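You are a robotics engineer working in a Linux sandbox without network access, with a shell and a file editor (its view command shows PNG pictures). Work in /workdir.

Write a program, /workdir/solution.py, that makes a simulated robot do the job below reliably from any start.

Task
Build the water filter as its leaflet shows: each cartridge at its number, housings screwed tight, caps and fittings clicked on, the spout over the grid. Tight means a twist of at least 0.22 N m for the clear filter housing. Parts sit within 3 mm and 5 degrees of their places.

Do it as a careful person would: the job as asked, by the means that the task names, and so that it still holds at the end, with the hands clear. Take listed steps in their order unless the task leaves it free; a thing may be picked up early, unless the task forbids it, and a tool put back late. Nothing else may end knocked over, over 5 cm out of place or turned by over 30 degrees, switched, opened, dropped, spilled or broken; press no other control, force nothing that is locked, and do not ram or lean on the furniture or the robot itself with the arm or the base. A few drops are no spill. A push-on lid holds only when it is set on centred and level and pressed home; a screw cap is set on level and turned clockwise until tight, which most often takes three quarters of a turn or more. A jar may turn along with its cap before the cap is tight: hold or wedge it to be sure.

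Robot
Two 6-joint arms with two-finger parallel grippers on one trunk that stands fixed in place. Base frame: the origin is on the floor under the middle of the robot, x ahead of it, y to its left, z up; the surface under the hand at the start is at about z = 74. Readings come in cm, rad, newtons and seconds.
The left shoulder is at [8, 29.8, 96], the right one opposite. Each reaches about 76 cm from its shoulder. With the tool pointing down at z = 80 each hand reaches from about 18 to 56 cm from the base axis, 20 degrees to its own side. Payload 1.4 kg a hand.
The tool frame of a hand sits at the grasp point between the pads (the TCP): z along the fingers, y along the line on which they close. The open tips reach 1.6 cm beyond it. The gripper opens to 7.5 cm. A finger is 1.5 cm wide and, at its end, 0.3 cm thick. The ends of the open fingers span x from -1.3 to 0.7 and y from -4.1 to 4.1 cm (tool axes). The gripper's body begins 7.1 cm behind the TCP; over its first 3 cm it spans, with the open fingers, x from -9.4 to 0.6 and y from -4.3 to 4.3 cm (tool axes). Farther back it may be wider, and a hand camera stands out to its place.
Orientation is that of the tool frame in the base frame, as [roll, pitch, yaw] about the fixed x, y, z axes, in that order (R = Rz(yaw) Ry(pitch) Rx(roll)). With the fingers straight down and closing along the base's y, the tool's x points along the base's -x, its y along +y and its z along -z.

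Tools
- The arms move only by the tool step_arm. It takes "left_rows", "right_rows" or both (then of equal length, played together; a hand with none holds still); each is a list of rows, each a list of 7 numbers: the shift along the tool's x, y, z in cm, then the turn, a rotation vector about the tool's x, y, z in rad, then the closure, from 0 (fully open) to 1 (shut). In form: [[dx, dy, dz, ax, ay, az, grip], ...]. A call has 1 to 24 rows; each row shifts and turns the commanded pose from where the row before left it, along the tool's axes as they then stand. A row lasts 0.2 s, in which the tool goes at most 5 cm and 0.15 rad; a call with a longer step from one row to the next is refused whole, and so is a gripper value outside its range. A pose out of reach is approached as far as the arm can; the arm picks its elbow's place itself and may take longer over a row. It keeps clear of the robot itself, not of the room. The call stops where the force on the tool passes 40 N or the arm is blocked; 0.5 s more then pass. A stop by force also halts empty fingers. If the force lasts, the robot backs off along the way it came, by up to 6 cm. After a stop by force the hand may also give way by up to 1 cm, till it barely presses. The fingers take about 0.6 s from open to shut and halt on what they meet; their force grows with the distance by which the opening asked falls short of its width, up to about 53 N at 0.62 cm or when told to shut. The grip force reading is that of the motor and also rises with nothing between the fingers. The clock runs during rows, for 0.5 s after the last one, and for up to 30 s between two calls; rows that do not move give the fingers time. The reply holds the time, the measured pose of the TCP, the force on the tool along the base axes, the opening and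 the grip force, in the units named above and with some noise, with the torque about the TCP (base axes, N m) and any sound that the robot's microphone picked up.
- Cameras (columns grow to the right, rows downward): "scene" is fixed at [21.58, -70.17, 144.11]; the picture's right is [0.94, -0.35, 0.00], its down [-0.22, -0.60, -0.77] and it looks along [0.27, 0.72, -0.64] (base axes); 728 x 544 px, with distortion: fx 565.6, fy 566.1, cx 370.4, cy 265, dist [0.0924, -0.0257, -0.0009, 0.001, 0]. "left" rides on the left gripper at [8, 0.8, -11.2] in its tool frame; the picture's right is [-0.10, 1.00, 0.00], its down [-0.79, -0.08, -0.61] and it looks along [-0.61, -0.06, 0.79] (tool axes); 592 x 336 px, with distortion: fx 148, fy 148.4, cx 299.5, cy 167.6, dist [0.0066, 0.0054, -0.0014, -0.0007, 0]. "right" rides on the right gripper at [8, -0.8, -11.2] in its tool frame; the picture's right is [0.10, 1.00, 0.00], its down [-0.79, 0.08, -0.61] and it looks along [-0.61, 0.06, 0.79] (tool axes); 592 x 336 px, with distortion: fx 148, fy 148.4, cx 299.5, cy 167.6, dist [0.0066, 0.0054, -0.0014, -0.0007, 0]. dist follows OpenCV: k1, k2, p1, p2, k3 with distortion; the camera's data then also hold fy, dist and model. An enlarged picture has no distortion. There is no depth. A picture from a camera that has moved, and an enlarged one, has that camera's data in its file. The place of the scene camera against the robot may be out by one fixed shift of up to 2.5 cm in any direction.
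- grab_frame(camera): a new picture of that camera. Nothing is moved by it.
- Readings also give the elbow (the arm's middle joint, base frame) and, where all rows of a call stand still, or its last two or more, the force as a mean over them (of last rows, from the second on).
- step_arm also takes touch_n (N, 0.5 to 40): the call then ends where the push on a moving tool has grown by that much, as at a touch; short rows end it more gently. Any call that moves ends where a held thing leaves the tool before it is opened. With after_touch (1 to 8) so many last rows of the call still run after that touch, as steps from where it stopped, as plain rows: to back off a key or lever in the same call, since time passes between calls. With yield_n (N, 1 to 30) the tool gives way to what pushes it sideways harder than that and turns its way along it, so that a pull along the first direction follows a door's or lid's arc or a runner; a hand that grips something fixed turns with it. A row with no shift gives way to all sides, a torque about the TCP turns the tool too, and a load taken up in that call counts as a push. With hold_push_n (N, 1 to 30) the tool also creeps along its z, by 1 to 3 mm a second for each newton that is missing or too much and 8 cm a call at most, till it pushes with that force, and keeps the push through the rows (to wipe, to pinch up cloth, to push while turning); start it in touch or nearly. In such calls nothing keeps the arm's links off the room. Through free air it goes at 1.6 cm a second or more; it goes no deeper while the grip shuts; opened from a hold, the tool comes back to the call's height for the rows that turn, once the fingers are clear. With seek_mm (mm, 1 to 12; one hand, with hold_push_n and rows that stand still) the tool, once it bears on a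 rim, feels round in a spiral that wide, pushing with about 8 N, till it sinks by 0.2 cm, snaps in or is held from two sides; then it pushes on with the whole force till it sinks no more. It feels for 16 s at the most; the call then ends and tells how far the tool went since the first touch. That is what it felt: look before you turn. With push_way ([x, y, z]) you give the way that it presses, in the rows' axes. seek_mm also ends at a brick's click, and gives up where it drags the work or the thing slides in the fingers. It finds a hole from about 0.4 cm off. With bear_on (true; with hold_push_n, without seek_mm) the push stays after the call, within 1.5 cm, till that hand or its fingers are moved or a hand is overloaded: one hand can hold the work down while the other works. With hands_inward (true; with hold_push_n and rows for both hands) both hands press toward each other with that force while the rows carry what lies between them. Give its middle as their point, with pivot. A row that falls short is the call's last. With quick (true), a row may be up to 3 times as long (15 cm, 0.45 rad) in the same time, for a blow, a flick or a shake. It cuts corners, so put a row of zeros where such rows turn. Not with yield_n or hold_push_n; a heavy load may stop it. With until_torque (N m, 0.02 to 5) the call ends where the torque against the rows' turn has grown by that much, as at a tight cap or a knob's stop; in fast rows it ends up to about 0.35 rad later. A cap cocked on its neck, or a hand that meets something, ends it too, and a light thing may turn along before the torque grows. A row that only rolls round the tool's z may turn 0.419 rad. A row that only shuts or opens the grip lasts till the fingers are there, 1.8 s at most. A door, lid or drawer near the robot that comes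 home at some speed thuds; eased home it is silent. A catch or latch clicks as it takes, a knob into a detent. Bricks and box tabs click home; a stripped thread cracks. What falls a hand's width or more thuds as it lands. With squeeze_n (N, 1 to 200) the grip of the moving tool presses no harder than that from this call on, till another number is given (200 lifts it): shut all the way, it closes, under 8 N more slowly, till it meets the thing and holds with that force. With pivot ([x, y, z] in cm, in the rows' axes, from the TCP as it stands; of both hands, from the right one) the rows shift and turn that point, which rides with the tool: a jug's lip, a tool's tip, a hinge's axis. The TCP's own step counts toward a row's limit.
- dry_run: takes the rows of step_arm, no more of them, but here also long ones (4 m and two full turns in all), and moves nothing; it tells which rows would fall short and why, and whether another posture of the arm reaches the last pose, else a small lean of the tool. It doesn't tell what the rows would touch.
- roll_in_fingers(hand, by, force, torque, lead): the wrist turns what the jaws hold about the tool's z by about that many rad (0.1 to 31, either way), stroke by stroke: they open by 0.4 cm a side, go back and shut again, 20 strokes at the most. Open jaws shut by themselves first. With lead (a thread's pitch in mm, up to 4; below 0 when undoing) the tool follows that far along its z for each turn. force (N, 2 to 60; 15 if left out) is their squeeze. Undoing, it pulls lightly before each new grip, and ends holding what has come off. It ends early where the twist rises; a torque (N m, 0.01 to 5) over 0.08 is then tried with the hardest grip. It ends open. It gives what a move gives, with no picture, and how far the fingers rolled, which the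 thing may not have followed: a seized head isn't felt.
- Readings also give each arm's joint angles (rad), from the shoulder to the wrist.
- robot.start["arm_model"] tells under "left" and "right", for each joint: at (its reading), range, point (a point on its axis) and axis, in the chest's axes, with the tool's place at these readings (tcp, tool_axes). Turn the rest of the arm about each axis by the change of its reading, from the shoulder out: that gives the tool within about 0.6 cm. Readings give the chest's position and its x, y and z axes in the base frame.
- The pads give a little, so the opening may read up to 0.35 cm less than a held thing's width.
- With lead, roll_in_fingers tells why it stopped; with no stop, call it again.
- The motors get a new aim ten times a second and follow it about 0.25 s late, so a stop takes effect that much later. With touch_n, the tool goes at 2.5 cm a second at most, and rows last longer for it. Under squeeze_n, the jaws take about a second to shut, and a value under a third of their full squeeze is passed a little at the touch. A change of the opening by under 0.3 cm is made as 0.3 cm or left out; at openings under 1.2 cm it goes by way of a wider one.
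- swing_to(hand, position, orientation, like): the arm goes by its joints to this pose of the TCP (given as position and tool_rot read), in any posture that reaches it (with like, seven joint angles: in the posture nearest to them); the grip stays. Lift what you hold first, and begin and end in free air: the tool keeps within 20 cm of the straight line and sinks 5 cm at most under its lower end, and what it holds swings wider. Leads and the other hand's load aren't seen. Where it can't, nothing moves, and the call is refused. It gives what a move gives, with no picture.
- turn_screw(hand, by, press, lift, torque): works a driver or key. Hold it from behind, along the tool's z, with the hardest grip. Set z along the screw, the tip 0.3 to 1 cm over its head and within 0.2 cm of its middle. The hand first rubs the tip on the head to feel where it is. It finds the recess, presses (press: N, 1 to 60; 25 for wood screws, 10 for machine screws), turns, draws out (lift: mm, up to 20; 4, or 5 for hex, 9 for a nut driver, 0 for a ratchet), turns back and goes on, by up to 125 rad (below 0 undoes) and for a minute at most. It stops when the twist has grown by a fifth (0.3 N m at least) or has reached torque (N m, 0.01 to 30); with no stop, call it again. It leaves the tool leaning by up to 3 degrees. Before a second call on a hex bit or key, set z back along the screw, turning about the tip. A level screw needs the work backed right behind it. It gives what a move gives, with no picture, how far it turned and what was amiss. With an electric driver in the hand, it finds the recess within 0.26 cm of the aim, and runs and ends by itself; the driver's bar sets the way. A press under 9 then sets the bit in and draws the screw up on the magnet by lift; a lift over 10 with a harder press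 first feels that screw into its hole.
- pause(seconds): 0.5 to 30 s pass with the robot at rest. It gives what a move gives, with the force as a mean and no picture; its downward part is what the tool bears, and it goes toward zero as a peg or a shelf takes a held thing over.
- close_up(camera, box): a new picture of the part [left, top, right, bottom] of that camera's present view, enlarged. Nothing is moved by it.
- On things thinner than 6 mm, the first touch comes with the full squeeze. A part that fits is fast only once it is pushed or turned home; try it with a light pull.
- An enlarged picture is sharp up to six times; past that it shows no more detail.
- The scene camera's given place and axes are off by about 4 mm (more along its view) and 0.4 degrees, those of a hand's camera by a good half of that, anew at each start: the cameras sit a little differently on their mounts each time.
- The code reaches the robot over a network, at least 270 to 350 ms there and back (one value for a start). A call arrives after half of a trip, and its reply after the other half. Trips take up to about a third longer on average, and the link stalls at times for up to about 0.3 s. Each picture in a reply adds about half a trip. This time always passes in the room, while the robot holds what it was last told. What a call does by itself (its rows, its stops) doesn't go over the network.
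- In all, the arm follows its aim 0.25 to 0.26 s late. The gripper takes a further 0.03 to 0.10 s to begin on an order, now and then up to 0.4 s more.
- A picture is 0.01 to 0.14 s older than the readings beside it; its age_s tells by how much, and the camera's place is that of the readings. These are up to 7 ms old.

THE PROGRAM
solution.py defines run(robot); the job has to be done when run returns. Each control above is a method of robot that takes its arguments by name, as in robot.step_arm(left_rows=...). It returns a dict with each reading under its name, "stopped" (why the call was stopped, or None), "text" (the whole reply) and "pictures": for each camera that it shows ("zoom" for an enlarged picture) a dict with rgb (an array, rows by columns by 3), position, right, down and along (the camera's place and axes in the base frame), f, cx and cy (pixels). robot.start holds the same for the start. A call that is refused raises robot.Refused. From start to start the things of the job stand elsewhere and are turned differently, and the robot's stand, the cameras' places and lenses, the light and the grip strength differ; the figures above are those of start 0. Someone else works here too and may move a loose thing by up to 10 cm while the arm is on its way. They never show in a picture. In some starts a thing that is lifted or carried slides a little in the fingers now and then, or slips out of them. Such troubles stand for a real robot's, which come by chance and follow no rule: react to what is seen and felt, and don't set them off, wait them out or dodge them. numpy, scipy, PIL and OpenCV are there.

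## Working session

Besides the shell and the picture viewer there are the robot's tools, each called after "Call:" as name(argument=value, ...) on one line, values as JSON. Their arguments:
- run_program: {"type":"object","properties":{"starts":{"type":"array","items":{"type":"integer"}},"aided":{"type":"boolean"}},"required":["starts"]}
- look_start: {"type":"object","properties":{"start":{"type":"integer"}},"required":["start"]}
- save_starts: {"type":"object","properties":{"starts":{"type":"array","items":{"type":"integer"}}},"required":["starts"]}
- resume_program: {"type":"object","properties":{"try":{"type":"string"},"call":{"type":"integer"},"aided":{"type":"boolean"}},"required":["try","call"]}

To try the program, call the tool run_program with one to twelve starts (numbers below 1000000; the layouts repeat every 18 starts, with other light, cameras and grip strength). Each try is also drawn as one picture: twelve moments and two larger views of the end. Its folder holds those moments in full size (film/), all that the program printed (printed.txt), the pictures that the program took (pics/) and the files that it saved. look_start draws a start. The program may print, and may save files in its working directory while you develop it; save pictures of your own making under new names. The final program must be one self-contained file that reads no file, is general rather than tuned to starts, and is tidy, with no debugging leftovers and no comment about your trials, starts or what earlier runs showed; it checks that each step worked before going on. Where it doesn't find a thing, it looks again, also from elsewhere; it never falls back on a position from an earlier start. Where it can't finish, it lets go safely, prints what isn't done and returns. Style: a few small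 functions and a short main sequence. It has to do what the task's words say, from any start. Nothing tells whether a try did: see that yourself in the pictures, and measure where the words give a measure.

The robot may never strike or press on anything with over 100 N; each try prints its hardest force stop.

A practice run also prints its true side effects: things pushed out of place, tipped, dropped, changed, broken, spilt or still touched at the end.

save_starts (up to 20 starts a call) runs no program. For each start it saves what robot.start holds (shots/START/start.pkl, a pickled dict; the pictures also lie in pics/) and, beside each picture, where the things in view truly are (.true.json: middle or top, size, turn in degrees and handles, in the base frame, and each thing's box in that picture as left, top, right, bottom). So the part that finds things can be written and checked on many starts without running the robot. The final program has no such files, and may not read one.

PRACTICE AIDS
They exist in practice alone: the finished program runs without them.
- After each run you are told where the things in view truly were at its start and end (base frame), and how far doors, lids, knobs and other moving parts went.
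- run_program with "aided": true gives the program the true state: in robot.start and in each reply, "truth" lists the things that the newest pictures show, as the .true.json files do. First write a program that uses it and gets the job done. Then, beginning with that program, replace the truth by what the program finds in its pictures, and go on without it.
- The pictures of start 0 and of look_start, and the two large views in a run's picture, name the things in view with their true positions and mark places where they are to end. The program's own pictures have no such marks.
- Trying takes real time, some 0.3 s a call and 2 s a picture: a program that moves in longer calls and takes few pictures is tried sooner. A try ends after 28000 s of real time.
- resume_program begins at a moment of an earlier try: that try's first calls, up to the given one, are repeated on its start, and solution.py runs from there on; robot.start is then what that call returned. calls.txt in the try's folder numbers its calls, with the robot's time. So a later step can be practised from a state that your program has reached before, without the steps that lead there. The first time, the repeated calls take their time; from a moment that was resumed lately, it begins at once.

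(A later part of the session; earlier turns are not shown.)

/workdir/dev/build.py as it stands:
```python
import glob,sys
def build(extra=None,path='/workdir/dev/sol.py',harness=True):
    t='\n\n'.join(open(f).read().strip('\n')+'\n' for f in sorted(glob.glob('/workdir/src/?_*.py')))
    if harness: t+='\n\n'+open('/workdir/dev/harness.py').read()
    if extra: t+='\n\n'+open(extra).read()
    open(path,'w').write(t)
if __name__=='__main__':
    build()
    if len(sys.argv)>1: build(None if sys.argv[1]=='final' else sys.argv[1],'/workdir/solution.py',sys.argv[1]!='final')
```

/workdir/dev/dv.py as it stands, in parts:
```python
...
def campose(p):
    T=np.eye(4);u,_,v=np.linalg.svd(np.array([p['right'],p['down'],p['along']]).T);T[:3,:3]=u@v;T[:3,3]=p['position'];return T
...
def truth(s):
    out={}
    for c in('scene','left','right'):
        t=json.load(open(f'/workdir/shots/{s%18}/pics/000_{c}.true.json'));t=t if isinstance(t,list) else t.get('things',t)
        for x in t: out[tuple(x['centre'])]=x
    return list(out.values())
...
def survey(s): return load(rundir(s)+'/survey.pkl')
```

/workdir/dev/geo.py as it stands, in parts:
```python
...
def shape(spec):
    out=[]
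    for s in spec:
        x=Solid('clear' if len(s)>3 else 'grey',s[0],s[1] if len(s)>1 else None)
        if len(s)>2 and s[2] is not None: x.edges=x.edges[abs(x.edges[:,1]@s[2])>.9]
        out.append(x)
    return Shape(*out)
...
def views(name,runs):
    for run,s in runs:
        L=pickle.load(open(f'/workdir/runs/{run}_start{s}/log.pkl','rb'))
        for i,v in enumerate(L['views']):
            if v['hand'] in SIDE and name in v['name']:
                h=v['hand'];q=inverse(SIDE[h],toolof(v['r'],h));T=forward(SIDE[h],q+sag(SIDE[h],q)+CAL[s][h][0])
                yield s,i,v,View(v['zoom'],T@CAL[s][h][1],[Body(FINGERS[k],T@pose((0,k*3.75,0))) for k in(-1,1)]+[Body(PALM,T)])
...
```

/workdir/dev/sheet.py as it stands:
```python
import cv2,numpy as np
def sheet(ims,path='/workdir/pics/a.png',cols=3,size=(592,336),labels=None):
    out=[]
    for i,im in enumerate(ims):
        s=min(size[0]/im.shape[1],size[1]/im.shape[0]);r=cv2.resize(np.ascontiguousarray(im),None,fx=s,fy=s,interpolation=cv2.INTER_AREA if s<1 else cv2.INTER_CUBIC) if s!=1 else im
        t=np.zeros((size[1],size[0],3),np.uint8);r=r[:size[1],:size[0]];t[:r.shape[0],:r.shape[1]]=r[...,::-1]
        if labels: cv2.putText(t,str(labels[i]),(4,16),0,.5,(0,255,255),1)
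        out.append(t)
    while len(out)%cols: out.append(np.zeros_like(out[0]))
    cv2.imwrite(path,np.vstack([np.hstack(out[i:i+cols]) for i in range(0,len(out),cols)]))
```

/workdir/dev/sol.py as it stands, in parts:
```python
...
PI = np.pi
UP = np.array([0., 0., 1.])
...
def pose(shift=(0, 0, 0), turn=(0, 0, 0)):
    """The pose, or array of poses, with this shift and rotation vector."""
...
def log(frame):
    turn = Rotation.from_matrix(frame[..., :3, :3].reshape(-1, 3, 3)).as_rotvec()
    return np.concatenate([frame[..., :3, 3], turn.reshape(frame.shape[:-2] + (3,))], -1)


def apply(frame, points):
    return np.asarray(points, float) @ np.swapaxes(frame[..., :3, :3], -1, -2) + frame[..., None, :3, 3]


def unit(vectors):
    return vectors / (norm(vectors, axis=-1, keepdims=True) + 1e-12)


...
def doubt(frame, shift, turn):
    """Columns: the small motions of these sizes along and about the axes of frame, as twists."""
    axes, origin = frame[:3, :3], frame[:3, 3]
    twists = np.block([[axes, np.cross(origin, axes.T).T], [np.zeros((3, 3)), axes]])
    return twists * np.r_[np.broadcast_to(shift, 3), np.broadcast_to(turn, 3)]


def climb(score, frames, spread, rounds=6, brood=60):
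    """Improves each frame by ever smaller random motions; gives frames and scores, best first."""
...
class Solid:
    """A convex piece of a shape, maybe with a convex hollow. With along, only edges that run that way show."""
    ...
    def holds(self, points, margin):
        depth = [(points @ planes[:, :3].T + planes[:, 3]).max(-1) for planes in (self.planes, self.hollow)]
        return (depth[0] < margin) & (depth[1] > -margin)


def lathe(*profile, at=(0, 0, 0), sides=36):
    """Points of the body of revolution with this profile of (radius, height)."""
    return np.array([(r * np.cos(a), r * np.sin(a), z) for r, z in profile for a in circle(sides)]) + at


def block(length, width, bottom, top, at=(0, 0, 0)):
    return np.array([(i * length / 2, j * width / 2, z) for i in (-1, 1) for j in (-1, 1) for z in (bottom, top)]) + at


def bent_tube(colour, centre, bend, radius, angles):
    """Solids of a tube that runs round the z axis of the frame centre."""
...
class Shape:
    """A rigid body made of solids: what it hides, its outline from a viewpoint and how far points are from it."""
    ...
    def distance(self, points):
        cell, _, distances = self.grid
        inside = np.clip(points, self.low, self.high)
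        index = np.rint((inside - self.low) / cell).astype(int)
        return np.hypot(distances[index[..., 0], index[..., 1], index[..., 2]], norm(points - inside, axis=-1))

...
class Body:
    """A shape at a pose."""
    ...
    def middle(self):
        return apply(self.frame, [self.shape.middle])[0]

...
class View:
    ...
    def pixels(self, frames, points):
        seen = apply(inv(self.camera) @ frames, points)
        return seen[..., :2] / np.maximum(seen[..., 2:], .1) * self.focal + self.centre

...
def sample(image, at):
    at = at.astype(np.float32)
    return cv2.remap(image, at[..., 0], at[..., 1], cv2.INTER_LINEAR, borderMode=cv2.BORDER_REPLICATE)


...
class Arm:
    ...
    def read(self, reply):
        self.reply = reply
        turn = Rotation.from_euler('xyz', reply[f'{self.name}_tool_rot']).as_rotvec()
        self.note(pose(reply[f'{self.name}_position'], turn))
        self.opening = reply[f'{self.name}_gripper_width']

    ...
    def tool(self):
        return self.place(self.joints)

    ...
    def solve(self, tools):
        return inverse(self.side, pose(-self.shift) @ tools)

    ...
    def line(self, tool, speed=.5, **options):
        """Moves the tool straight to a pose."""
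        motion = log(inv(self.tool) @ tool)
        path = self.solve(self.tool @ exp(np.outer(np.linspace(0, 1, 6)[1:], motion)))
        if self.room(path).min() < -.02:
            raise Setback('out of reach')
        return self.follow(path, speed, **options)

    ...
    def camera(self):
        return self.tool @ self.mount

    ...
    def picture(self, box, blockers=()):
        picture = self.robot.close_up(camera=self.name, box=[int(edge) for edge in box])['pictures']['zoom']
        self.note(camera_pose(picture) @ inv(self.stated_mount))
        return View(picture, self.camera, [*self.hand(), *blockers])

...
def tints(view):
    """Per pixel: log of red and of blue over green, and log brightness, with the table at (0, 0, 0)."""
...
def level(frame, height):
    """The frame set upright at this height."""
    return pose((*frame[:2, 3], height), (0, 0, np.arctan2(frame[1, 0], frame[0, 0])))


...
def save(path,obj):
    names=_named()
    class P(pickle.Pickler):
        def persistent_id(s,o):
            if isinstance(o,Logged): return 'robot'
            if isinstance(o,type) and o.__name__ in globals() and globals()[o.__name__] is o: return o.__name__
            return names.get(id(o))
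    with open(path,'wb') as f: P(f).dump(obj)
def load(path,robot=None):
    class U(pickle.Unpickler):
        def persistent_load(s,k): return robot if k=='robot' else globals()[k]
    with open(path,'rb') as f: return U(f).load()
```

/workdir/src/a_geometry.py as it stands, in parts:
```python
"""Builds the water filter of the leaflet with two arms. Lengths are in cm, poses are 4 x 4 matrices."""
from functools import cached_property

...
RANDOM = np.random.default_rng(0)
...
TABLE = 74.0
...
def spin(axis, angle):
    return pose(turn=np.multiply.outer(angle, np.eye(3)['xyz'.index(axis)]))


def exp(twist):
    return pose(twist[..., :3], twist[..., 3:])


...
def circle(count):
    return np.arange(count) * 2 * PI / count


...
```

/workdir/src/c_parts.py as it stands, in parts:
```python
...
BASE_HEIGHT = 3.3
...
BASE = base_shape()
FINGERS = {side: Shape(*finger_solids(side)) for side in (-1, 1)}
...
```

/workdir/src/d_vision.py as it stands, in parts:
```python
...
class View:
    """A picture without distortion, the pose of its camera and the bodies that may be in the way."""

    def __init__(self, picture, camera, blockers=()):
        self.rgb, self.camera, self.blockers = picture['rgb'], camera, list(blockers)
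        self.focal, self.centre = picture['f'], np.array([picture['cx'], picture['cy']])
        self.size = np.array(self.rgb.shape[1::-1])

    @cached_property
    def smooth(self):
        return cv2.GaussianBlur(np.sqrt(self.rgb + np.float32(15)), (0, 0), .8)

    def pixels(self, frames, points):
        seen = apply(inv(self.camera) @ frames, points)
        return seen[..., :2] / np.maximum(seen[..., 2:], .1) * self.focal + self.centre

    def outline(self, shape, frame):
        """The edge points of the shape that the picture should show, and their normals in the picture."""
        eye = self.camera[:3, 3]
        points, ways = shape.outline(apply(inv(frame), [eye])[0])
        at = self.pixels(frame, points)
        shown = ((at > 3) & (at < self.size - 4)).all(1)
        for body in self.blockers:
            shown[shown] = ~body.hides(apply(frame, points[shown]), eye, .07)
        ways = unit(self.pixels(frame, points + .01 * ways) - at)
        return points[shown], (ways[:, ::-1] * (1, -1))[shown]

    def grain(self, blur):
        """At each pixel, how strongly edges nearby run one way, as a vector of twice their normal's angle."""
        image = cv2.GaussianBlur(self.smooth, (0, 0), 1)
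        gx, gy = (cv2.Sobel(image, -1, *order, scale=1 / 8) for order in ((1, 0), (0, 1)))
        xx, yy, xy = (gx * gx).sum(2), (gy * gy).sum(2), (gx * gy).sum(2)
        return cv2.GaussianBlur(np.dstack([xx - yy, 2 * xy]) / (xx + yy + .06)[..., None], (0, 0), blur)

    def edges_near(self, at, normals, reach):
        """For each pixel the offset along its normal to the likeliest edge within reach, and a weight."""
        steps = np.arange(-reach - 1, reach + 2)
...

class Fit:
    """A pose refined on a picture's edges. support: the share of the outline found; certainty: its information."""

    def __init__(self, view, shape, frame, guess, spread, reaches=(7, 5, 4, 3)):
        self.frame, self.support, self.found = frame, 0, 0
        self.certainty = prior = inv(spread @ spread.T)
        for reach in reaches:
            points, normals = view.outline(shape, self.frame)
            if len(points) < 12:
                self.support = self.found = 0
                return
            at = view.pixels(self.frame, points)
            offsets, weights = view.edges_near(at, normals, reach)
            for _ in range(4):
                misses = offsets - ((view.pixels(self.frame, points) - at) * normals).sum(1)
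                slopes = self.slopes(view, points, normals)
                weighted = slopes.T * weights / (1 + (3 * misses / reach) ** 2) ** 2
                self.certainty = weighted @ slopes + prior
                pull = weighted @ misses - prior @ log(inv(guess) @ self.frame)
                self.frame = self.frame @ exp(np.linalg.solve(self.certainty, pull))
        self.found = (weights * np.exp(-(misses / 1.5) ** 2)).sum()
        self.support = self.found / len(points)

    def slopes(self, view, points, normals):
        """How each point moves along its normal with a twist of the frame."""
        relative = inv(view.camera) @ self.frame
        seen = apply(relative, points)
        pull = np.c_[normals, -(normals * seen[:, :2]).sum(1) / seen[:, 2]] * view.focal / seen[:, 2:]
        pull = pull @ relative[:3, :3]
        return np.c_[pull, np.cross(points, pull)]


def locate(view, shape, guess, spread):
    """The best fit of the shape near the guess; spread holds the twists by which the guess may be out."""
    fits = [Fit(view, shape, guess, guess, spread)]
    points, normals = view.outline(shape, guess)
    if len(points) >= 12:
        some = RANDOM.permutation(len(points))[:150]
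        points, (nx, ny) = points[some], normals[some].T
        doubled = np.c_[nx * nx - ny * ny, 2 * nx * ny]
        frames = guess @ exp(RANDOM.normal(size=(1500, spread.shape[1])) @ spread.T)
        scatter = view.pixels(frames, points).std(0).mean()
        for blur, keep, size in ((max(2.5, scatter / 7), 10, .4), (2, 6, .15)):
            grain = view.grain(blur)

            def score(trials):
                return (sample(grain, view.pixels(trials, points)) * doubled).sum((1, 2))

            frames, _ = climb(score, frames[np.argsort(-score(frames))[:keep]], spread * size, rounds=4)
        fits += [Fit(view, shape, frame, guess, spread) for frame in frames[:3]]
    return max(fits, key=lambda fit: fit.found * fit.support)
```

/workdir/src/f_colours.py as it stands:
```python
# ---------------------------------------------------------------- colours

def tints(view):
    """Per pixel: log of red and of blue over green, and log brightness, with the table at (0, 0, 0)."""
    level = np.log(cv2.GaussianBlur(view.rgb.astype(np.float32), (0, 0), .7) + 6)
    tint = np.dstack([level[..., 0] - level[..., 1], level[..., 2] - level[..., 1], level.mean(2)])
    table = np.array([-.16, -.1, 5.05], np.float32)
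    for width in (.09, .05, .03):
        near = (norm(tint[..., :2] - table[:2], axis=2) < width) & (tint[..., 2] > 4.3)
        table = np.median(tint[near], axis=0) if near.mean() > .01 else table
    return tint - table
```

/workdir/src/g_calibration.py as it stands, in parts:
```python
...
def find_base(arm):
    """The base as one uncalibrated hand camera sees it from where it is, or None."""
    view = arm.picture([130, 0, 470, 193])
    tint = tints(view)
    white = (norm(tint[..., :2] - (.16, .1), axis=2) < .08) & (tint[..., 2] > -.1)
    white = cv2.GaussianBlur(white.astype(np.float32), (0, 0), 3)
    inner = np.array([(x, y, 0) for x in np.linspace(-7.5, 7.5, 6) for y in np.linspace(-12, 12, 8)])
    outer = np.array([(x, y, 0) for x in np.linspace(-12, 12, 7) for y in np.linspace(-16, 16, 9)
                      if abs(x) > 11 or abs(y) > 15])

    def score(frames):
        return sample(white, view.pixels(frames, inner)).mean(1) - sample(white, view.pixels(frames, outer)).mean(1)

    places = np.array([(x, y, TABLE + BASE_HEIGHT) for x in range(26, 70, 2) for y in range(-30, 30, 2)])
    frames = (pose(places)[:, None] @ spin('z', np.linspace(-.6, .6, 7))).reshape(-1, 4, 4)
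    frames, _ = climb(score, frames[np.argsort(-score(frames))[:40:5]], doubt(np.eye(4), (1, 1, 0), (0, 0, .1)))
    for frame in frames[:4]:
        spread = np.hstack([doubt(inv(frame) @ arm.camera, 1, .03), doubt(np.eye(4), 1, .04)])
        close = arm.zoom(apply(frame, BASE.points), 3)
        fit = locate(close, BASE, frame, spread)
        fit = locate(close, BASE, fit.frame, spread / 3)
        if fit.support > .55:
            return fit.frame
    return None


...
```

```bash
cd /workdir
cat >> src/c_parts.py <<'E'

RING_SHAPE = Shape(Solid('red', lathe((2.95, 0), (2.95, .47)), lathe((2.49, 0), (2.49, .47))))
CARTRIDGE_SHAPE = Shape(Solid('body', lathe((1.9, 0), (1.9, 9.4))),
                        Solid('grey', lathe((.67, 9.4), (.67, 10.08), (.55, 10.3), sides=24)))
CAP_SHAPE = Shape(Solid('body', lathe((1.5, 0), (1.5, 1.17), (1.3, 1.38))))
KNOB_SHAPE = Shape(Solid('body', lathe((1.5, 0), (1.5, 2.05), (1.2, 2.4))))
HOUSING_SHAPE = Shape(Solid('body', lathe((2.88, 0), (2.88, 1.73)), lathe((2.47, 0), (2.47, 1.73))),
                      Solid('body', lathe((2.88, 9.05), (2.88, 10.6)), lathe((2.6, 9.05), (2.6, 10.6))),
                      Solid('clear', lathe((2.8, .1), (2.8, 11), (2.04, 11.6))))
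DISH_SHAPE = Shape(Solid('body', block(5.55, 8.5, 0, 1.58), block(5.11, 8.06, .24, 1.58)))
GRID_SHAPE = Shape(*[Solid('body', block(.26, 7.7, 0, 2.3, (x, 0, 0))) for x in (-2.22, 2.22)],
                   *[Solid('body', block(4.7, .7, 2.15, 2.3, (0, 1.167 * y, 0))) for y in range(-3, 4)])
ELBOW_SHAPE = Shape(Solid('body', lathe((1.1, 0), (1.1, 2.66), (.79, 3.05)), lathe((.62, 0), (.62, 1.4))),
                    Solid('body', apply(pose((0, 0, 2.12), (PI / 2, 0, 0)), lathe((.67, .8), (.67, 2.04), (.57, 2.34)))))
SPOUT_SHAPE = Shape(Solid('body', lathe((1.63, 0), (1.63, 2.55), (.65, 3.3)), lathe((.62, 0), (.62, 1.4))),
                    Solid('body', lathe((.48, 3.3), (.48, 9.05), sides=18), along=UP),
                    *bent_tube('body', pose((0, -3.53, 9.05), (0, PI / 2, 0)), 3.53, .48, np.linspace(PI / 2, 3 * PI / 2, 9)))
E
cat > /tmp/c2.py <<'E'
exec(open('/workdir/dev/dv.py').read())
print(SPOUT_SHAPE.low,SPOUT_SHAPE.high,ELBOW_SHAPE.low,ELBOW_SHAPE.high)
stats={};G={}
for s in range(18):
    S=survey(s);T=truth(s);views=S['views'];tt=[tints(v) for v in views]
    def pts(x):
        c=np.array(x['centre']);n=x['name']
        if 'ring' in n: return lathe((2.72,0),at=c,sides=12)
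        if 'cartridge' in n: return np.array([c+(0,0,z) for z in(-3,-1.5)])
        if 'housing' in n: return lathe((2.8,4),at=c,sides=8) if x['tilt']<10 else None
        if 'spout' in n: return None
        if 'grid' in n: return c+np.array([(i,j,1.1) for i in(-1,0,1) for j in(-1,-.4,.2,1)])
        return c+np.array([(0,0,0),(.3,0,0),(0,.3,0)])
    def col(F,P):
        out=[]
        for v,t in zip(views,tt):
            at=v.pixels(F,P);ok=((at>0)&(at<v.size-1)).all(-1);out.append(np.where(ok[...,None],sample(t,at),np.nan))
        return np.array(out)
    R=np.vstack([pts(x) for x in T if 'ring' in x['name'] and x['tilt']<3]);C=np.vstack([pts(x)[:1]+[(0,0,0),(1,0,0),(-1,0,0),(0,1,0),(0,-1,0)] for x in T if 'cap' in x['name']])
    def score(F): return np.nanmean(col(F,R)[...,0].clip(0,1),(0,2))+np.nanmean(col(F,C)[...,1].clip(0,.7),(0,2))
    sp=doubt(pose((45,0,75)),(1,1,.1),(0,0,.02));F,sc=climb(score,np.array([np.eye(4)]*2),sp,rounds=8,brood=80);G[s]=F[0]
    for x in T:
        P=pts(x)
        if P is not None:
            c=col(F[:1],P).reshape(-1,3);stats.setdefault(x['name'],[]).append(np.nanmedian(c,0))
    c=col(S['base'][None],np.array([(-7,-2,0),(7.5,4.4,0),(0,4.4,0)])).reshape(-1,3);stats.setdefault('base',[]).append(np.nanmedian(c,0))
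    stats.setdefault('gauge',[]).append([*(apply(F[0],[(45,0,75)])[0]-(45,0,75))[1:],np.degrees(log(F[0])[5]-log(S['base'])[5])])
for k,v in stats.items(): v=np.array(v);print(k,v.mean(0),v.std(0),v.min(0),v.max(0))
pickle.dump(G,open('/workdir/dev/gauge.pkl','wb'))
E
python /tmp/c2.py 2>&1 | grep -v Warn
```

```text
[-1.63 -7.54  0.  ] [ 1.63  1.63 13.06] [-1.1  -2.34  0.  ] [1.1  1.1  3.05]
red seal ring [ 0.945 -0.105 -0.494] [0.059 0.019 0.04 ] [ 0.6   -0.16  -0.584] [ 1.014 -0.012 -0.37 ]
white filter cartridge [0.15  0.029 0.158] [0.014 0.011 0.073] [0.105 0.016 0.028] [0.165 0.059 0.334]
black filter cartridge [ 0.122  0.087 -0.82 ] [0.011 0.006 0.314] [ 0.084  0.075 -1.207] [ 0.14   0.099 -0.19 ]
orange filter cartridge [ 0.609 -0.325 -0.333] [0.039 0.033 0.077] [ 0.455 -0.349 -0.43 ] [ 0.641 -0.199 -0.101]
grey drip dish [ 0.128  0.108 -0.16 ] [0.007 0.003 0.044] [ 0.108  0.101 -0.255] [ 0.141  0.115 -0.065]
steel drip grid [0.149 0.078 0.075] [0.007 0.01  0.1  ] [ 0.134  0.056 -0.053] [0.17  0.099 0.306]
blue end cap [-0.31   0.536 -0.261] [0.062 0.028 0.068] [-0.441  0.454 -0.368] [-0.15   0.582 -0.067]
clear filter housing [-0.078  0.286 -0.34 ] [0.066 0.061 0.07 ] [-0.319  0.221 -0.492] [-0.003  0.514 -0.233]
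black flow knob [ 0.154  0.087 -0.778] [0.012 0.009 0.104] [ 0.133  0.064 -1.029] [ 0.193  0.099 -0.618]
base [0.16  0.066 0.403] [0.005 0.004 0.024] [0.151 0.053 0.367] [0.176 0.072 0.456]
gauge [ 0.13  -0.091 -0.134] [0.682 0.068 0.128] [-1.283 -0.258 -0.407] [1.107 0.041 0.046]
```

```bash
cd /workdir; cat >> dev/dv.py <<'E'
def ortho(views,x0,x1,y0,y1,z,k=10,how='near'):
    X,Y=np.meshgrid(np.arange(x1,x0,-1/k),np.arange(y1,y0,-1/k),indexing='ij');P=np.dstack([X,Y,X*0+z]);best=np.full(X.shape,-1.);im=np.zeros(X.shape+(3,),np.uint8)
    for v in views:
        at=v.pixels(np.eye(4),P);ok=((at>0)&(at<v.size-1)).all(-1);w=np.where(ok,unit(v.camera[:3,3]-P)[...,2],-2)
        c=sample(v.rgb,at);m=w>best;im[m]=c[m];best[m]=w[m]
    return im
E
cat > /tmp/o1.py <<'E'
exec(open('/workdir/dev/dv.py').read())
ims=[]
for s in (3,6,7,9,10,12,15,17):
    S=survey(s);b=S['base'];x,y=b[:2,3]
    vs=S['views']
    for v in vs: v.camera=inv(level(b,0))@v.camera
    im=ortho(vs,-28,30,-52,52,75,k=7.5)
    for g in range(-50,51,10):
        cv2.line(im,(int((52-g)*7.5),0),(int((52-g)*7.5),6),(255,0,255),1);cv2.line(im,(0,int((30-g)*7.5)),(6,int((30-g)*7.5)),(255,0,255),1)
    ims.append(im)
sheet(ims,cols=2,size=(780,435),labels=(3,6,7,9,10,12,15,17))
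E
python /tmp/o1.py
```

```text
(no output)
```

View /workdir/pics/a.png

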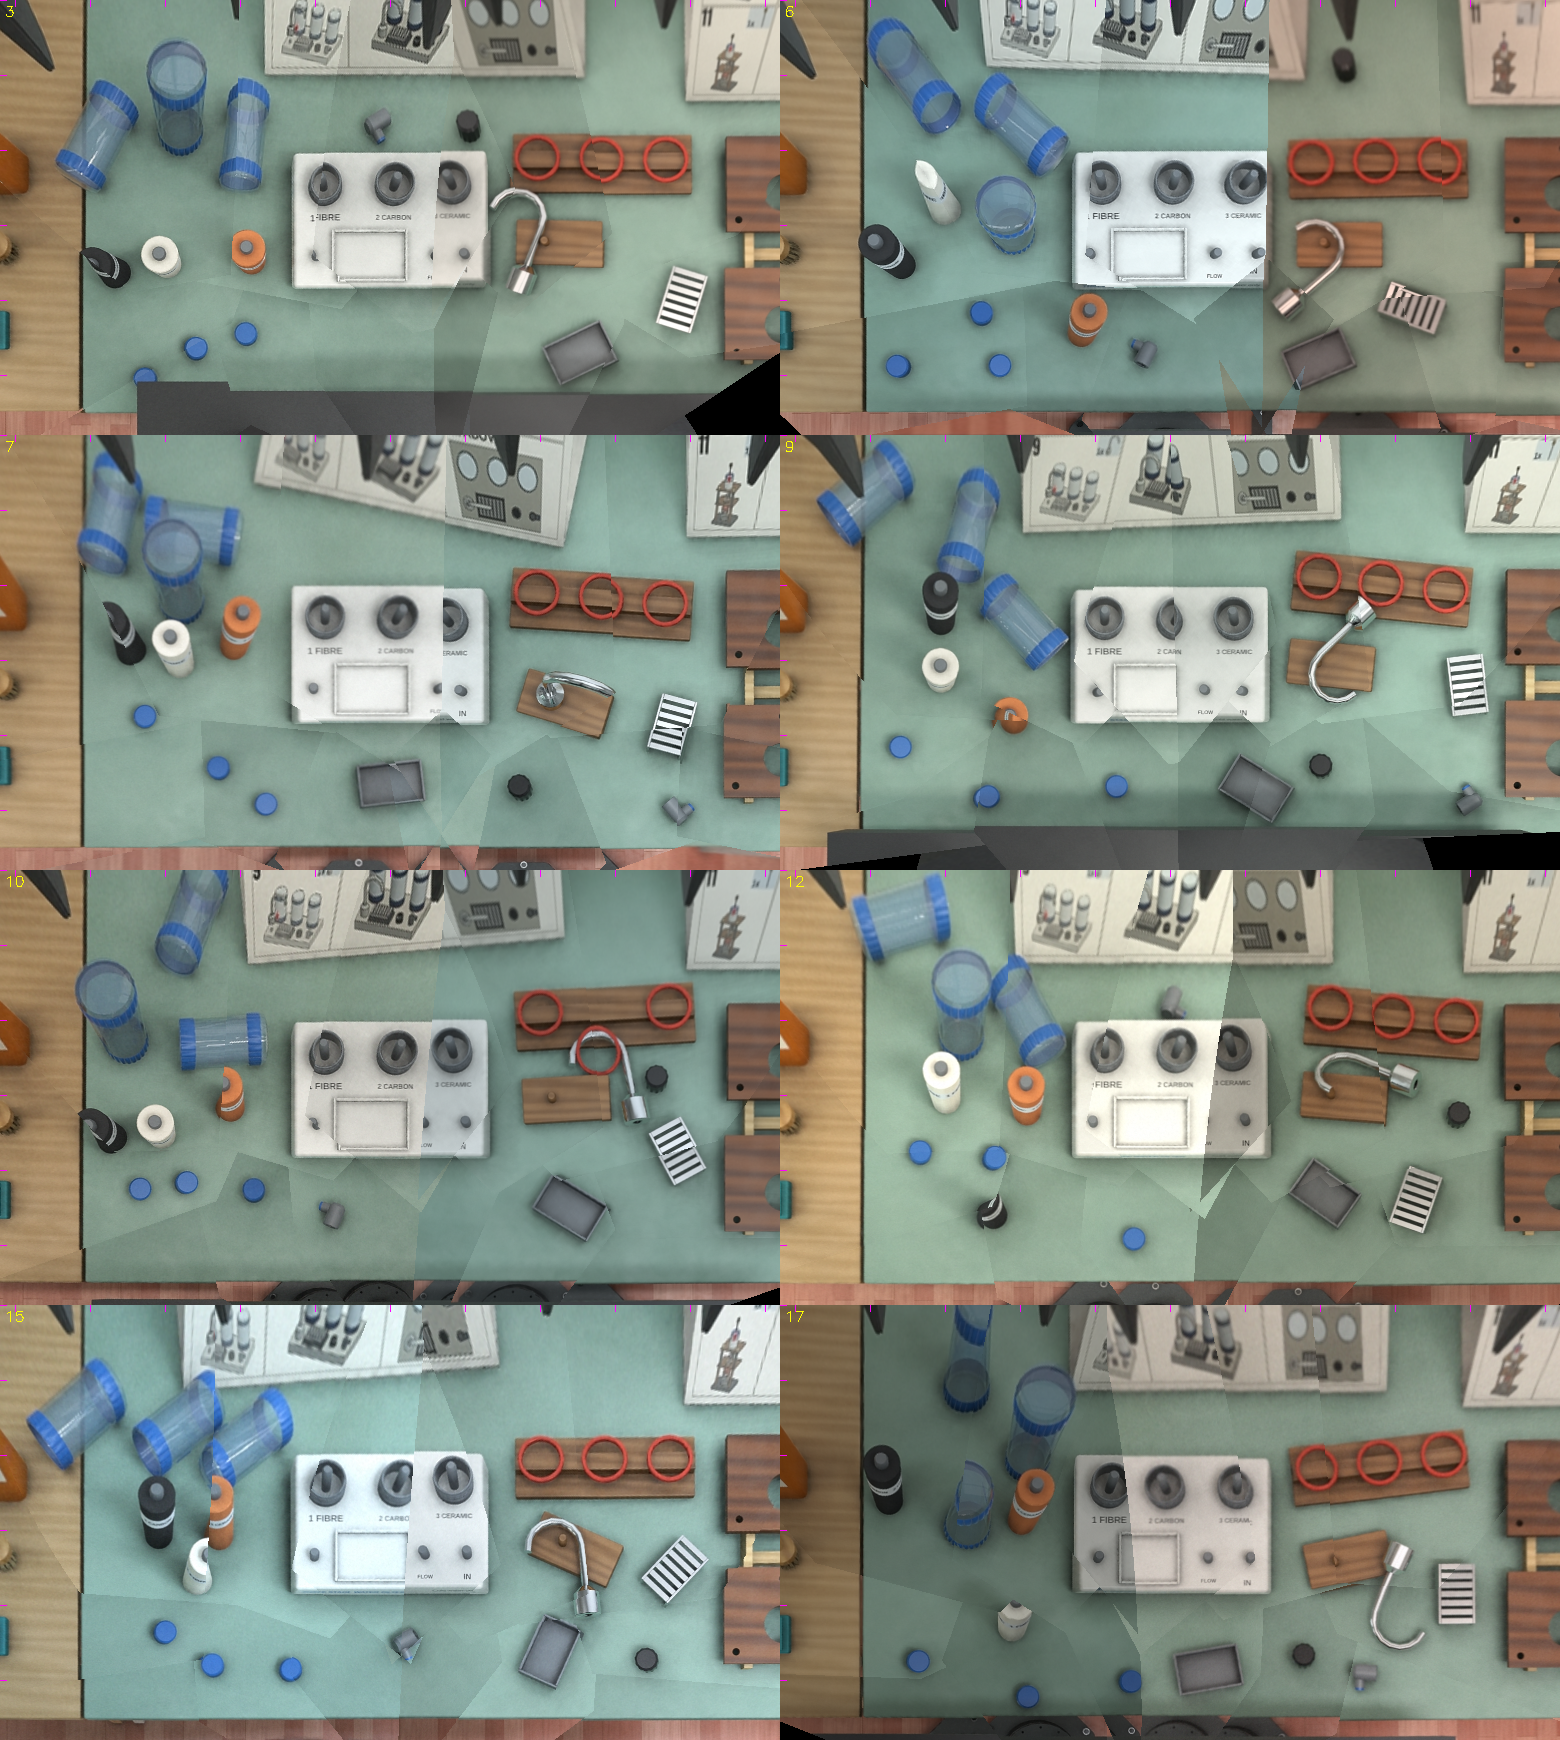

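```bash
cd /workdir
python - <<'E'
p='/workdir/src/d_vision.py';t=open(p).read()
a=t.index('class Fit:');b=t.index('def locate(')
t=t[:a]+'''class Fit:
    """A pose refined on the edges in pictures. support: the share of the outline found; certainty: its information."""

    def __init__(self, views, shape, frame, guess, spread, reaches=(7, 5, 4, 3)):
        self.frame, self.support, self.found = frame, 0, 0
        self.certainty = prior = inv(spread @ spread.T)
        for reach in reaches:
            sights = [(view, *view.outline(shape, self.frame)) for view in views]
            sights = [self.match(*sight, reach) for sight in sights if len(sight[1]) >= 12]
            if not sights:
                return
            weights = np.concatenate([sight[-1] for sight in sights])
            for _ in range(4):
                misses, slopes = map(np.concatenate, zip(*(self.misses(*sight[:-1]) for sight in sights)))
                weighted = slopes.T * weights / (1 + (3 * misses / reach) ** 2) ** 2
                self.certainty = weighted @ slopes + prior
                pull = weighted @ misses - prior @ log(inv(guess) @ self.frame)
                self.frame = self.frame @ exp(np.linalg.solve(self.certainty, pull))
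        self.found = (weights * np.exp(-(misses / 1.5) ** 2)).sum()
        self.support = self.found / len(misses)

    def match(self, view, points, normals, reach):
        at = view.pixels(self.frame, points)
        offsets, weights = view.edges_near(at, normals, reach)
        return view, points, normals, at + normals * offsets[:, None], weights

    def misses(self, view, points, normals, edges):
        """How far each point is from its edge, and how it moves toward it with a twist of the frame."""
        relative = inv(view.camera) @ self.frame
        seen = apply(relative, points)
        pull = np.c_[normals, -(normals * seen[:, :2]).sum(1) / seen[:, 2]] * view.focal / seen[:, 2:]
        pull = pull @ relative[:3, :3]
        return ((edges - view.pixels(self.frame, points)) * normals).sum(1), np.c_[pull, np.cross(points, pull)]


'''+t[b:].replace('Fit(view,','Fit([view],')
t=t.replace('''    def pixels(self''','''    @cached_property
    def tints(self):
        """Per pixel: log of red and of blue over green, and log brightness, with the table at (0, 0, 0)."""
        level = np.log(cv2.GaussianBlur(self.rgb.astype(np.float32), (0, 0), .7) + 6)
        tint = np.dstack([level[..., 0] - level[..., 1], level[..., 2] - level[..., 1], level.mean(2)])
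        table = np.array([-.16, -.1, 5.05], np.float32)
        for width in (.09, .05, .03):
            near = (norm(tint[..., :2] - table[:2], axis=2) < width) & (tint[..., 2] > 4.3)
            table = np.median(tint[near], axis=0) if near.mean() > .01 else table
        return tint - table

    def uncovered(self, bodies):
        """A picture that is 0 on these bodies and 1 elsewhere."""
        mask = np.ones(self.rgb.shape[:2], np.uint8)
        for body in bodies:
            for solid in body.shape.solids:
                if (apply(inv(self.camera) @ body.frame, solid.points)[:, 2] > .5).all():
                    cv2.fillConvexPoly(mask, cv2.convexHull(self.pixels(body.frame, solid.points).astype(np.int32)), 0)
        return cv2.erode(mask, np.ones((3, 3))).astype(np.float32)

    def pixels(self''')
open(p,'w').write(t)
p='/workdir/src/g_calibration.py';t=open(p).read()
t=t.replace("tint = tints(view)","tint = view.tints")
open(p,'w').write(t)
p='/workdir/src/c_parts.py';t=open(p).read()
t=t[:t.index('RING_SHAPE')]+'''
class Kind(Shape):
    """A kind of loose thing; its frame is at the middle of its foot, with z up as it is built in.

    tint: its colour and how much that varies; rests: how it may lie on the table; wobble: how far it may lean from that;
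    fold: the turns about z that leave it the same.
    """

    def __init__(self, name, solids, tint, rests=(pose(),), wobble=.01, fold=24):
        super().__init__(*solids)
        self.name, self.tint, self.rests, self.wobble = name, np.float32(tint), np.array(rests), wobble
        self.twins = spin('z', circle(fold))


def lying(height, middle, roll=0., slope=0.):
    """The pose of a thing on its side, with this point of its axis at this height."""
    return pose((0, 0, height)) @ spin('y', PI / 2 + slope) @ pose((0, 0, -middle), (0, 0, roll))


def cartridge(name, tint):
    return Kind(name, [Solid('body', lathe((1.9, 0), (1.9, 9.4))),
                       Solid('grey', lathe((.67, 9.4), (.67, 10.08), (.55, 10.3), sides=24))],
                tint, [pose(), lying(1.9, 4.7)])


BLACK, WOOD = [(.13, .09, -1.1), (.1, .08, .45)], [(.55, -.25, -.4), (.15, .12, .4)]
RING = Kind('ring', [Solid('body', lathe((2.95, 0), (2.95, .47)), lathe((2.49, 0), (2.49, .47)))],
            [(1.05, -.08, -.5), (.25, .13, .5)], [pose((0, 0, z)) for z in (0, 1, 1.77, BASE_HEIGHT)], .12)
CARTRIDGES = [cartridge('white cartridge', [(.15, .04, .25), (.06, .05, .25)]), cartridge('black cartridge', BLACK),
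              cartridge('orange cartridge', [(.7, -.38, -.3), (.15, .12, .4)])]
CAP = Kind('cap', [Solid('body', lathe((1.5, 0), (1.5, 1.17), (1.3, 1.38)))], [(-.35, .55, -.3), (.2, .15, .5)],
           [pose(), lying(.69, .69, slope=PI / 2), lying(1.5, .69)])
KNOB = Kind('knob', [Solid('body', lathe((1.5, 0), (1.5, 2.05), (1.2, 2.4)))], BLACK,
            [pose(), lying(1.2, 1.2, slope=PI / 2), lying(1.5, 1.2)])
HOUSING = Kind('housing', [Solid('body', lathe((2.88, 0), (2.88, 1.73)), lathe((2.47, 0), (2.47, 1.73))),
                           Solid('body', lathe((2.88, 9.05), (2.88, 10.6)), lathe((2.6, 9.05), (2.6, 10.6))),
                           Solid('clear', lathe((2.8, .1), (2.8, 11), (2.04, 11.6)))],
               [(-.3, .5, -.4), (.2, .17, .5)], [pose(), lying(2.88, 5.8)])
DISH = Kind('dish', [Solid('body', block(5.55, 8.5, 0, 1.58), block(5.11, 8.06, .24, 1.58))],
            [(.13, .11, -.3), (.06, .05, .3)], fold=2)
GRID = Kind('grid', [*[Solid('body', block(.26, 7.7, 0, 2.3, (x, 0, 0))) for x in (-2.22, 2.22)],
                     *[Solid('body', block(4.7, .7, 2.15, 2.3, (0, 1.167 * y, 0))) for y in range(-3, 4)]],
            [(.15, .08, .2), (.06, .05, .6)], fold=2)
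ELBOW = Kind('elbow', [Solid('body', lathe((1.1, 0), (1.1, 2.66), (.79, 3.05)), lathe((.62, 0), (.62, 1.4))),
                       Solid('body', apply(pose((0, 0, 2.12), (PI / 2, 0, 0)),
                                           lathe((.67, .8), (.67, 2.04), (.57, 2.34), sides=24)))],
             [(.1, .13, -.35), (.07, .06, .3)], [pose(), lying(1.1, 1.5, .23), lying(1.1, 1.5, PI - .23)], .04, 1)
SPOUT = Kind('spout', [Solid('body', lathe((1.63, 0), (1.63, 2.55), (.65, 3.3)), lathe((.62, 0), (.62, 1.4))),
                       Solid('body', lathe((.48, 3.3), (.48, 9.05), sides=18), along=UP),
                       *bent_tube('body', pose((0, -3.53, 9.05), (0, PI / 2, 0)), 3.53, .48,
                                  np.linspace(PI / 2, 3 * PI / 2, 9))],
             [(.14, .08, .1), (.08, .06, .6)],
             [pose((0, 0, 1.2)), *[lying(z, 6, roll) for z in (1.3, 2.2) for roll in (0, PI)]], .12, 1)
RING_RACK = Kind('ring rack', [Solid('body', block(7.7, 23.8, 0, 1)), Solid('body', block(2, 23.8, 1, 1.77))],
                 WOOD, fold=2)
SPOUT_RACK = Kind('spout rack', [Solid('body', block(6, 11.6, 0, 1.2)),
                                 Solid('body', lathe((.55, 1.2), (.55, 2.6), at=(0, 2.1, 0), sides=12))], WOOD, fold=1)
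'''
open(p,'w').write(t)
E
git init -q 2>/dev/null; rm src/f_colours.py; cat > src/f_finding.py <<'E'
# ---------------------------------------------------------------- finding things

def likeness(kind, views, known, low, high, cell):
    """For a grid of points between low and high: in what share of the views each has the kind's colour."""
    grid = np.stack(np.meshgrid(*(np.arange(a, b, cell, np.float32) for a, b in zip(low, high)), indexing='ij'), -1)
    total = np.zeros((*grid.shape[:3], 2), np.float32)
    for view in views:
        like = np.exp(-(((view.tints - kind.tint[0]) / kind.tint[1]) ** 2).sum(2) / 2)
        free = view.uncovered([*view.blockers, *known])
        free[[0, -1]] = free[:, [0, -1]] = 0
        at = view.pixels(np.eye(4), grid.reshape(len(grid), -1, 3))
        total += sample(np.dstack([like * free, free]), at).reshape(total.shape)
    return total[..., 0] / (total[..., 1] + .5)


def guesses(kind, views, known, low, high):
    """Poses in which the kind's colour fills its shape and stops round it; the best first."""
    cell = max(.25, (np.prod(high - low) / 3e5) ** (1 / 3))
    volume = likeness(kind, views, known, low, high, cell)
    inside, around = kind.probes

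    def mean(frames, points):
        index = (apply(frames, points) - low) / cell
        return ndimage.map_coordinates(volume, index.transpose(2, 0, 1), order=1).mean(1)

    def score(frames):
        return mean(frames, inside) - mean(frames, around)

    stride = max(1, int(kind.radius / 6 / cell))
    heat = ndimage.uniform_filter(volume.max(2), int(1.5 * kind.radius / cell))[::stride, ::stride]
    cells = np.column_stack(np.unravel_index(np.argsort(-heat, None)[:1200], heat.shape))
    places = pose(np.c_[low[:2] + cells * stride * cell, np.full(len(cells), TABLE)])
    best = []
    for rest in kind.rests:
        turns = [0] if len(kind.twins) > 2 and abs(rest[2, 2]) > .9 else circle(24)
        frames = np.vstack([(placed := places @ spin('z', turn) @ rest)[np.argsort(-score(placed))[:4]]
                            for turn in turns])
        frames = frames[np.argsort(-score(frames))[:8]]
        spreads = np.array([resting(kind, frame, 1.5 * cell * stride, .15) for frame in frames])
        best += zip(*climb(score, frames, spreads))
    best.sort(key=lambda pair: -pair[1])
    return [(frame, value) for frame, value in best if value > .6 * best[0][1]]


def resting(kind, frame, shift, turn):
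    """The twists by which a thing that rests on something may be off this pose."""
    upright = inv(frame) @ pose(apply(frame, [kind.middle])[0])
    return doubt(upright, (shift, shift, .1 + 4 * kind.wobble), (kind.wobble, kind.wobble, turn))


def find(kind, views, known, middle, reach):
    """The best fit of a thing of this kind within reach of a point of the table, apart from the known bodies."""
    height = max(apply(rest, kind.points)[:, 2].max() for rest in kind.rests)
    low, high = np.r_[middle[:2] - reach, TABLE - 1], np.r_[middle[:2] + reach, TABLE + height + 1.5]
    fits, tried = [], []
    for frame, value in guesses(kind, views, known, low, high):
        if len(tried) < 6 and all(kind.apart(frame, other) > .6 for other in tried):
            tried.append(frame)
            best = sorted(views, key=lambda view: -view.extent(kind, frame))[:4]
            best = [view.among(known) for view in best]
            reaches = (7, 5, 4, 3) if best[0].focal > 500 else (4, 3, 2)
            fits.append(Fit(best, kind, frame, frame, resting(kind, frame, .5, .15), reaches))
            fits[-1].value = value
    return max(fits, key=lambda fit: fit.support * fit.value ** .5, default=None)
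E
python - <<'E'
p='/workdir/src/d_vision.py';t=open(p).read()
t=t.replace('''    def outline(self, shape, frame):''','''    def extent(self, shape, frame):
        """How large the shape shows, as far as it is in the picture."""
        at = self.pixels(frame, shape.skin)
        return at.std(0).mean() * ((at > 3) & (at < self.size - 4)).all(1).mean() ** 3

    def among(self, bodies):
        """The same view, with more bodies in the way."""
        view = copy(self)
        view.smooth, view.blockers = self.smooth, [*self.blockers, *bodies]
        return view

    def outline(self, shape, frame):''')
open(p,'w').write(t)
p='/workdir/src/a_geometry.py';t=open(p).read()
t=t.replace("from functools","from copy import copy\nfrom functools")
open(p,'w').write(t)
p='/workdir/src/c_parts.py';t=open(p).read()
t=t.replace('''        self.twins = spin('z', circle(fold))
''','''        self.twins = spin('z', circle(fold))

    @cached_property
    def probes(self):
        """Points in the coloured solids, and points a little outside the shape."""
        points = RANDOM.uniform(self.low - 1.3, self.high + 1.3, (6000, 3))
        inside = np.any([solid.holds(points, .02) for solid in self.solids if solid.colour == 'body'], 0)
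        return points[inside][:60], points[abs(self.distance(points) - 1) < .3][:60]

    def apart(self, one, other):
        """How far two poses of the thing are from each other."""
        corners = block(*(self.high - self.low)[:2], self.low[2], self.high[2], (*self.middle[:2], 0))
        return norm(apply(one @ self.twins, corners) - apply(other, corners), axis=2).max(1).min()
''')
open(p,'w').write(t)
E
cat > /tmp/f1.py <<'E'
exec(open('/workdir/dev/dv.py').read())
G=pickle.load(open('/workdir/dev/gauge.pkl','rb'))
ORDER=[RING]*3+[HOUSING]*3+CARTRIDGES[::-1]+[CAP]*3+[GRID,DISH,KNOB,SPOUT,ELBOW,RING_RACK,SPOUT_RACK]
def go(s):
    S=survey(s);T=truth(s);views=S['views'];b=S['base'];known=[Body(BASE,b)];t=time.process_time();line=[]
    for v in views:
        a=S['arms'][0 if views.index(v)<7 else 1];tool=v.camera@inv(a.mount)
        v.blockers=[Body(FINGERS[k],tool@pose((0,k*3.75,0))) for k in(-1,1)]
    for kind in ORDER:
        f=find(kind,views,known,b[:2,3]+(1,3),np.array((28,49)))
        known.append(Body(kind,f.frame));m=known[-1].middle
        c=[x for x in T if all(w in x['name'] for w in kind.name.split()) and 'rack' not in kind.name]
        e=min([norm(apply(G[s],[x['centre']])[0]-m) for x in c],default=-1)
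        line.append(f'{kind.name[:3]} {e*10:.0f}/{f.support*100:.0f}/{f.value*100:.0f}'+('!!' if e>.6 else ''))
    print(s,f'{time.process_time()-t:.0f}s',' '.join(line),flush=True)
    save(f'/workdir/dev/found{s}.pkl',known)
for s in map(int,sys.argv[1:]): go(s)
E
python /tmp/f1.py 0 10
```

```text
0 15s rin 1/71/34 rin 2/68/37 rin 1/58/34 hou 2/40/31 hou 4/45/19 hou 267/14/21!! ora 3/58/34 bla 2/76/34 whi 325/33/40!! cap 3/75/65 cap 7/62/25!! cap 140/29/19!! gri 5/76/42 dis 8/44/49!! kno 2/60/55 spo 505/29/43!! elb -10/63/44 rin -10/48/29 spo -10/41/35
10 14s rin 5/67/35 rin 4/68/32 rin 5/59/25 hou 4/58/37 hou 5/56/26 hou 1/53/17 ora 2/61/31 bla 2/65/34 whi 379/31/50!! cap 2/84/59 cap 2/82/60 cap 2/80/61 gri 2/74/32 dis 10/29/50!! kno 2/58/49 spo 524/42/43!! elb -10/37/43 rin -10/23/23 spo -10/35/36
```

```bash
cd /workdir; cat > /tmp/l1.py <<'E'
exec(open('/workdir/dev/dv.py').read())
j=json.load(open('/workdir/start0/pics/000_scene.json'));C=campose(j)
def ray(u,v):
    x=cv2.undistortPoints(np.array([[[u,v]]],float),np.array([[565.6,0,370.4],[0,566.1,265],[0,0,1]]),np.array([0.0924,-0.0257,-0.0009,0.001,0]))[0,0];return C[:3,:3]@[*x,1]
o=C[:3,3];bl,br=[o+ray(*p)*(74-o[2])/ray(*p)[2] for p in((404,184),(522,297))];n=unit(bl-br)
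print(bl,br,norm(bl-br))
for p,b in(((456,60),bl),((622,137),br)):
    r=ray(*p);t=o+r*((b-o)@n)/(r@n);print(t,norm(t-b),np.degrees(np.arccos((t-b)[2]/norm(t-b))))
S=survey(13);v=S['views'][3];at=v.pixels(S['base'],[(22,5,0),(23,0,2),(24,10,5)]);print(sample(v.tints,at[None]))
E
python /tmp/l1.py
```

```text
[68.487 33.014 74.   ] [73.297 -9.624 74.   ] 42.90834803069698
[ 79.495  34.256 100.477] 28.700623817006598 22.703343437694553
[ 85.942  -8.198 102.238] 30.973306024798816 24.259009855680834
[[[0.164 0.033 0.257]
  [0.119 0.076 0.296]
  [0.169 0.034 0.297]]]
```

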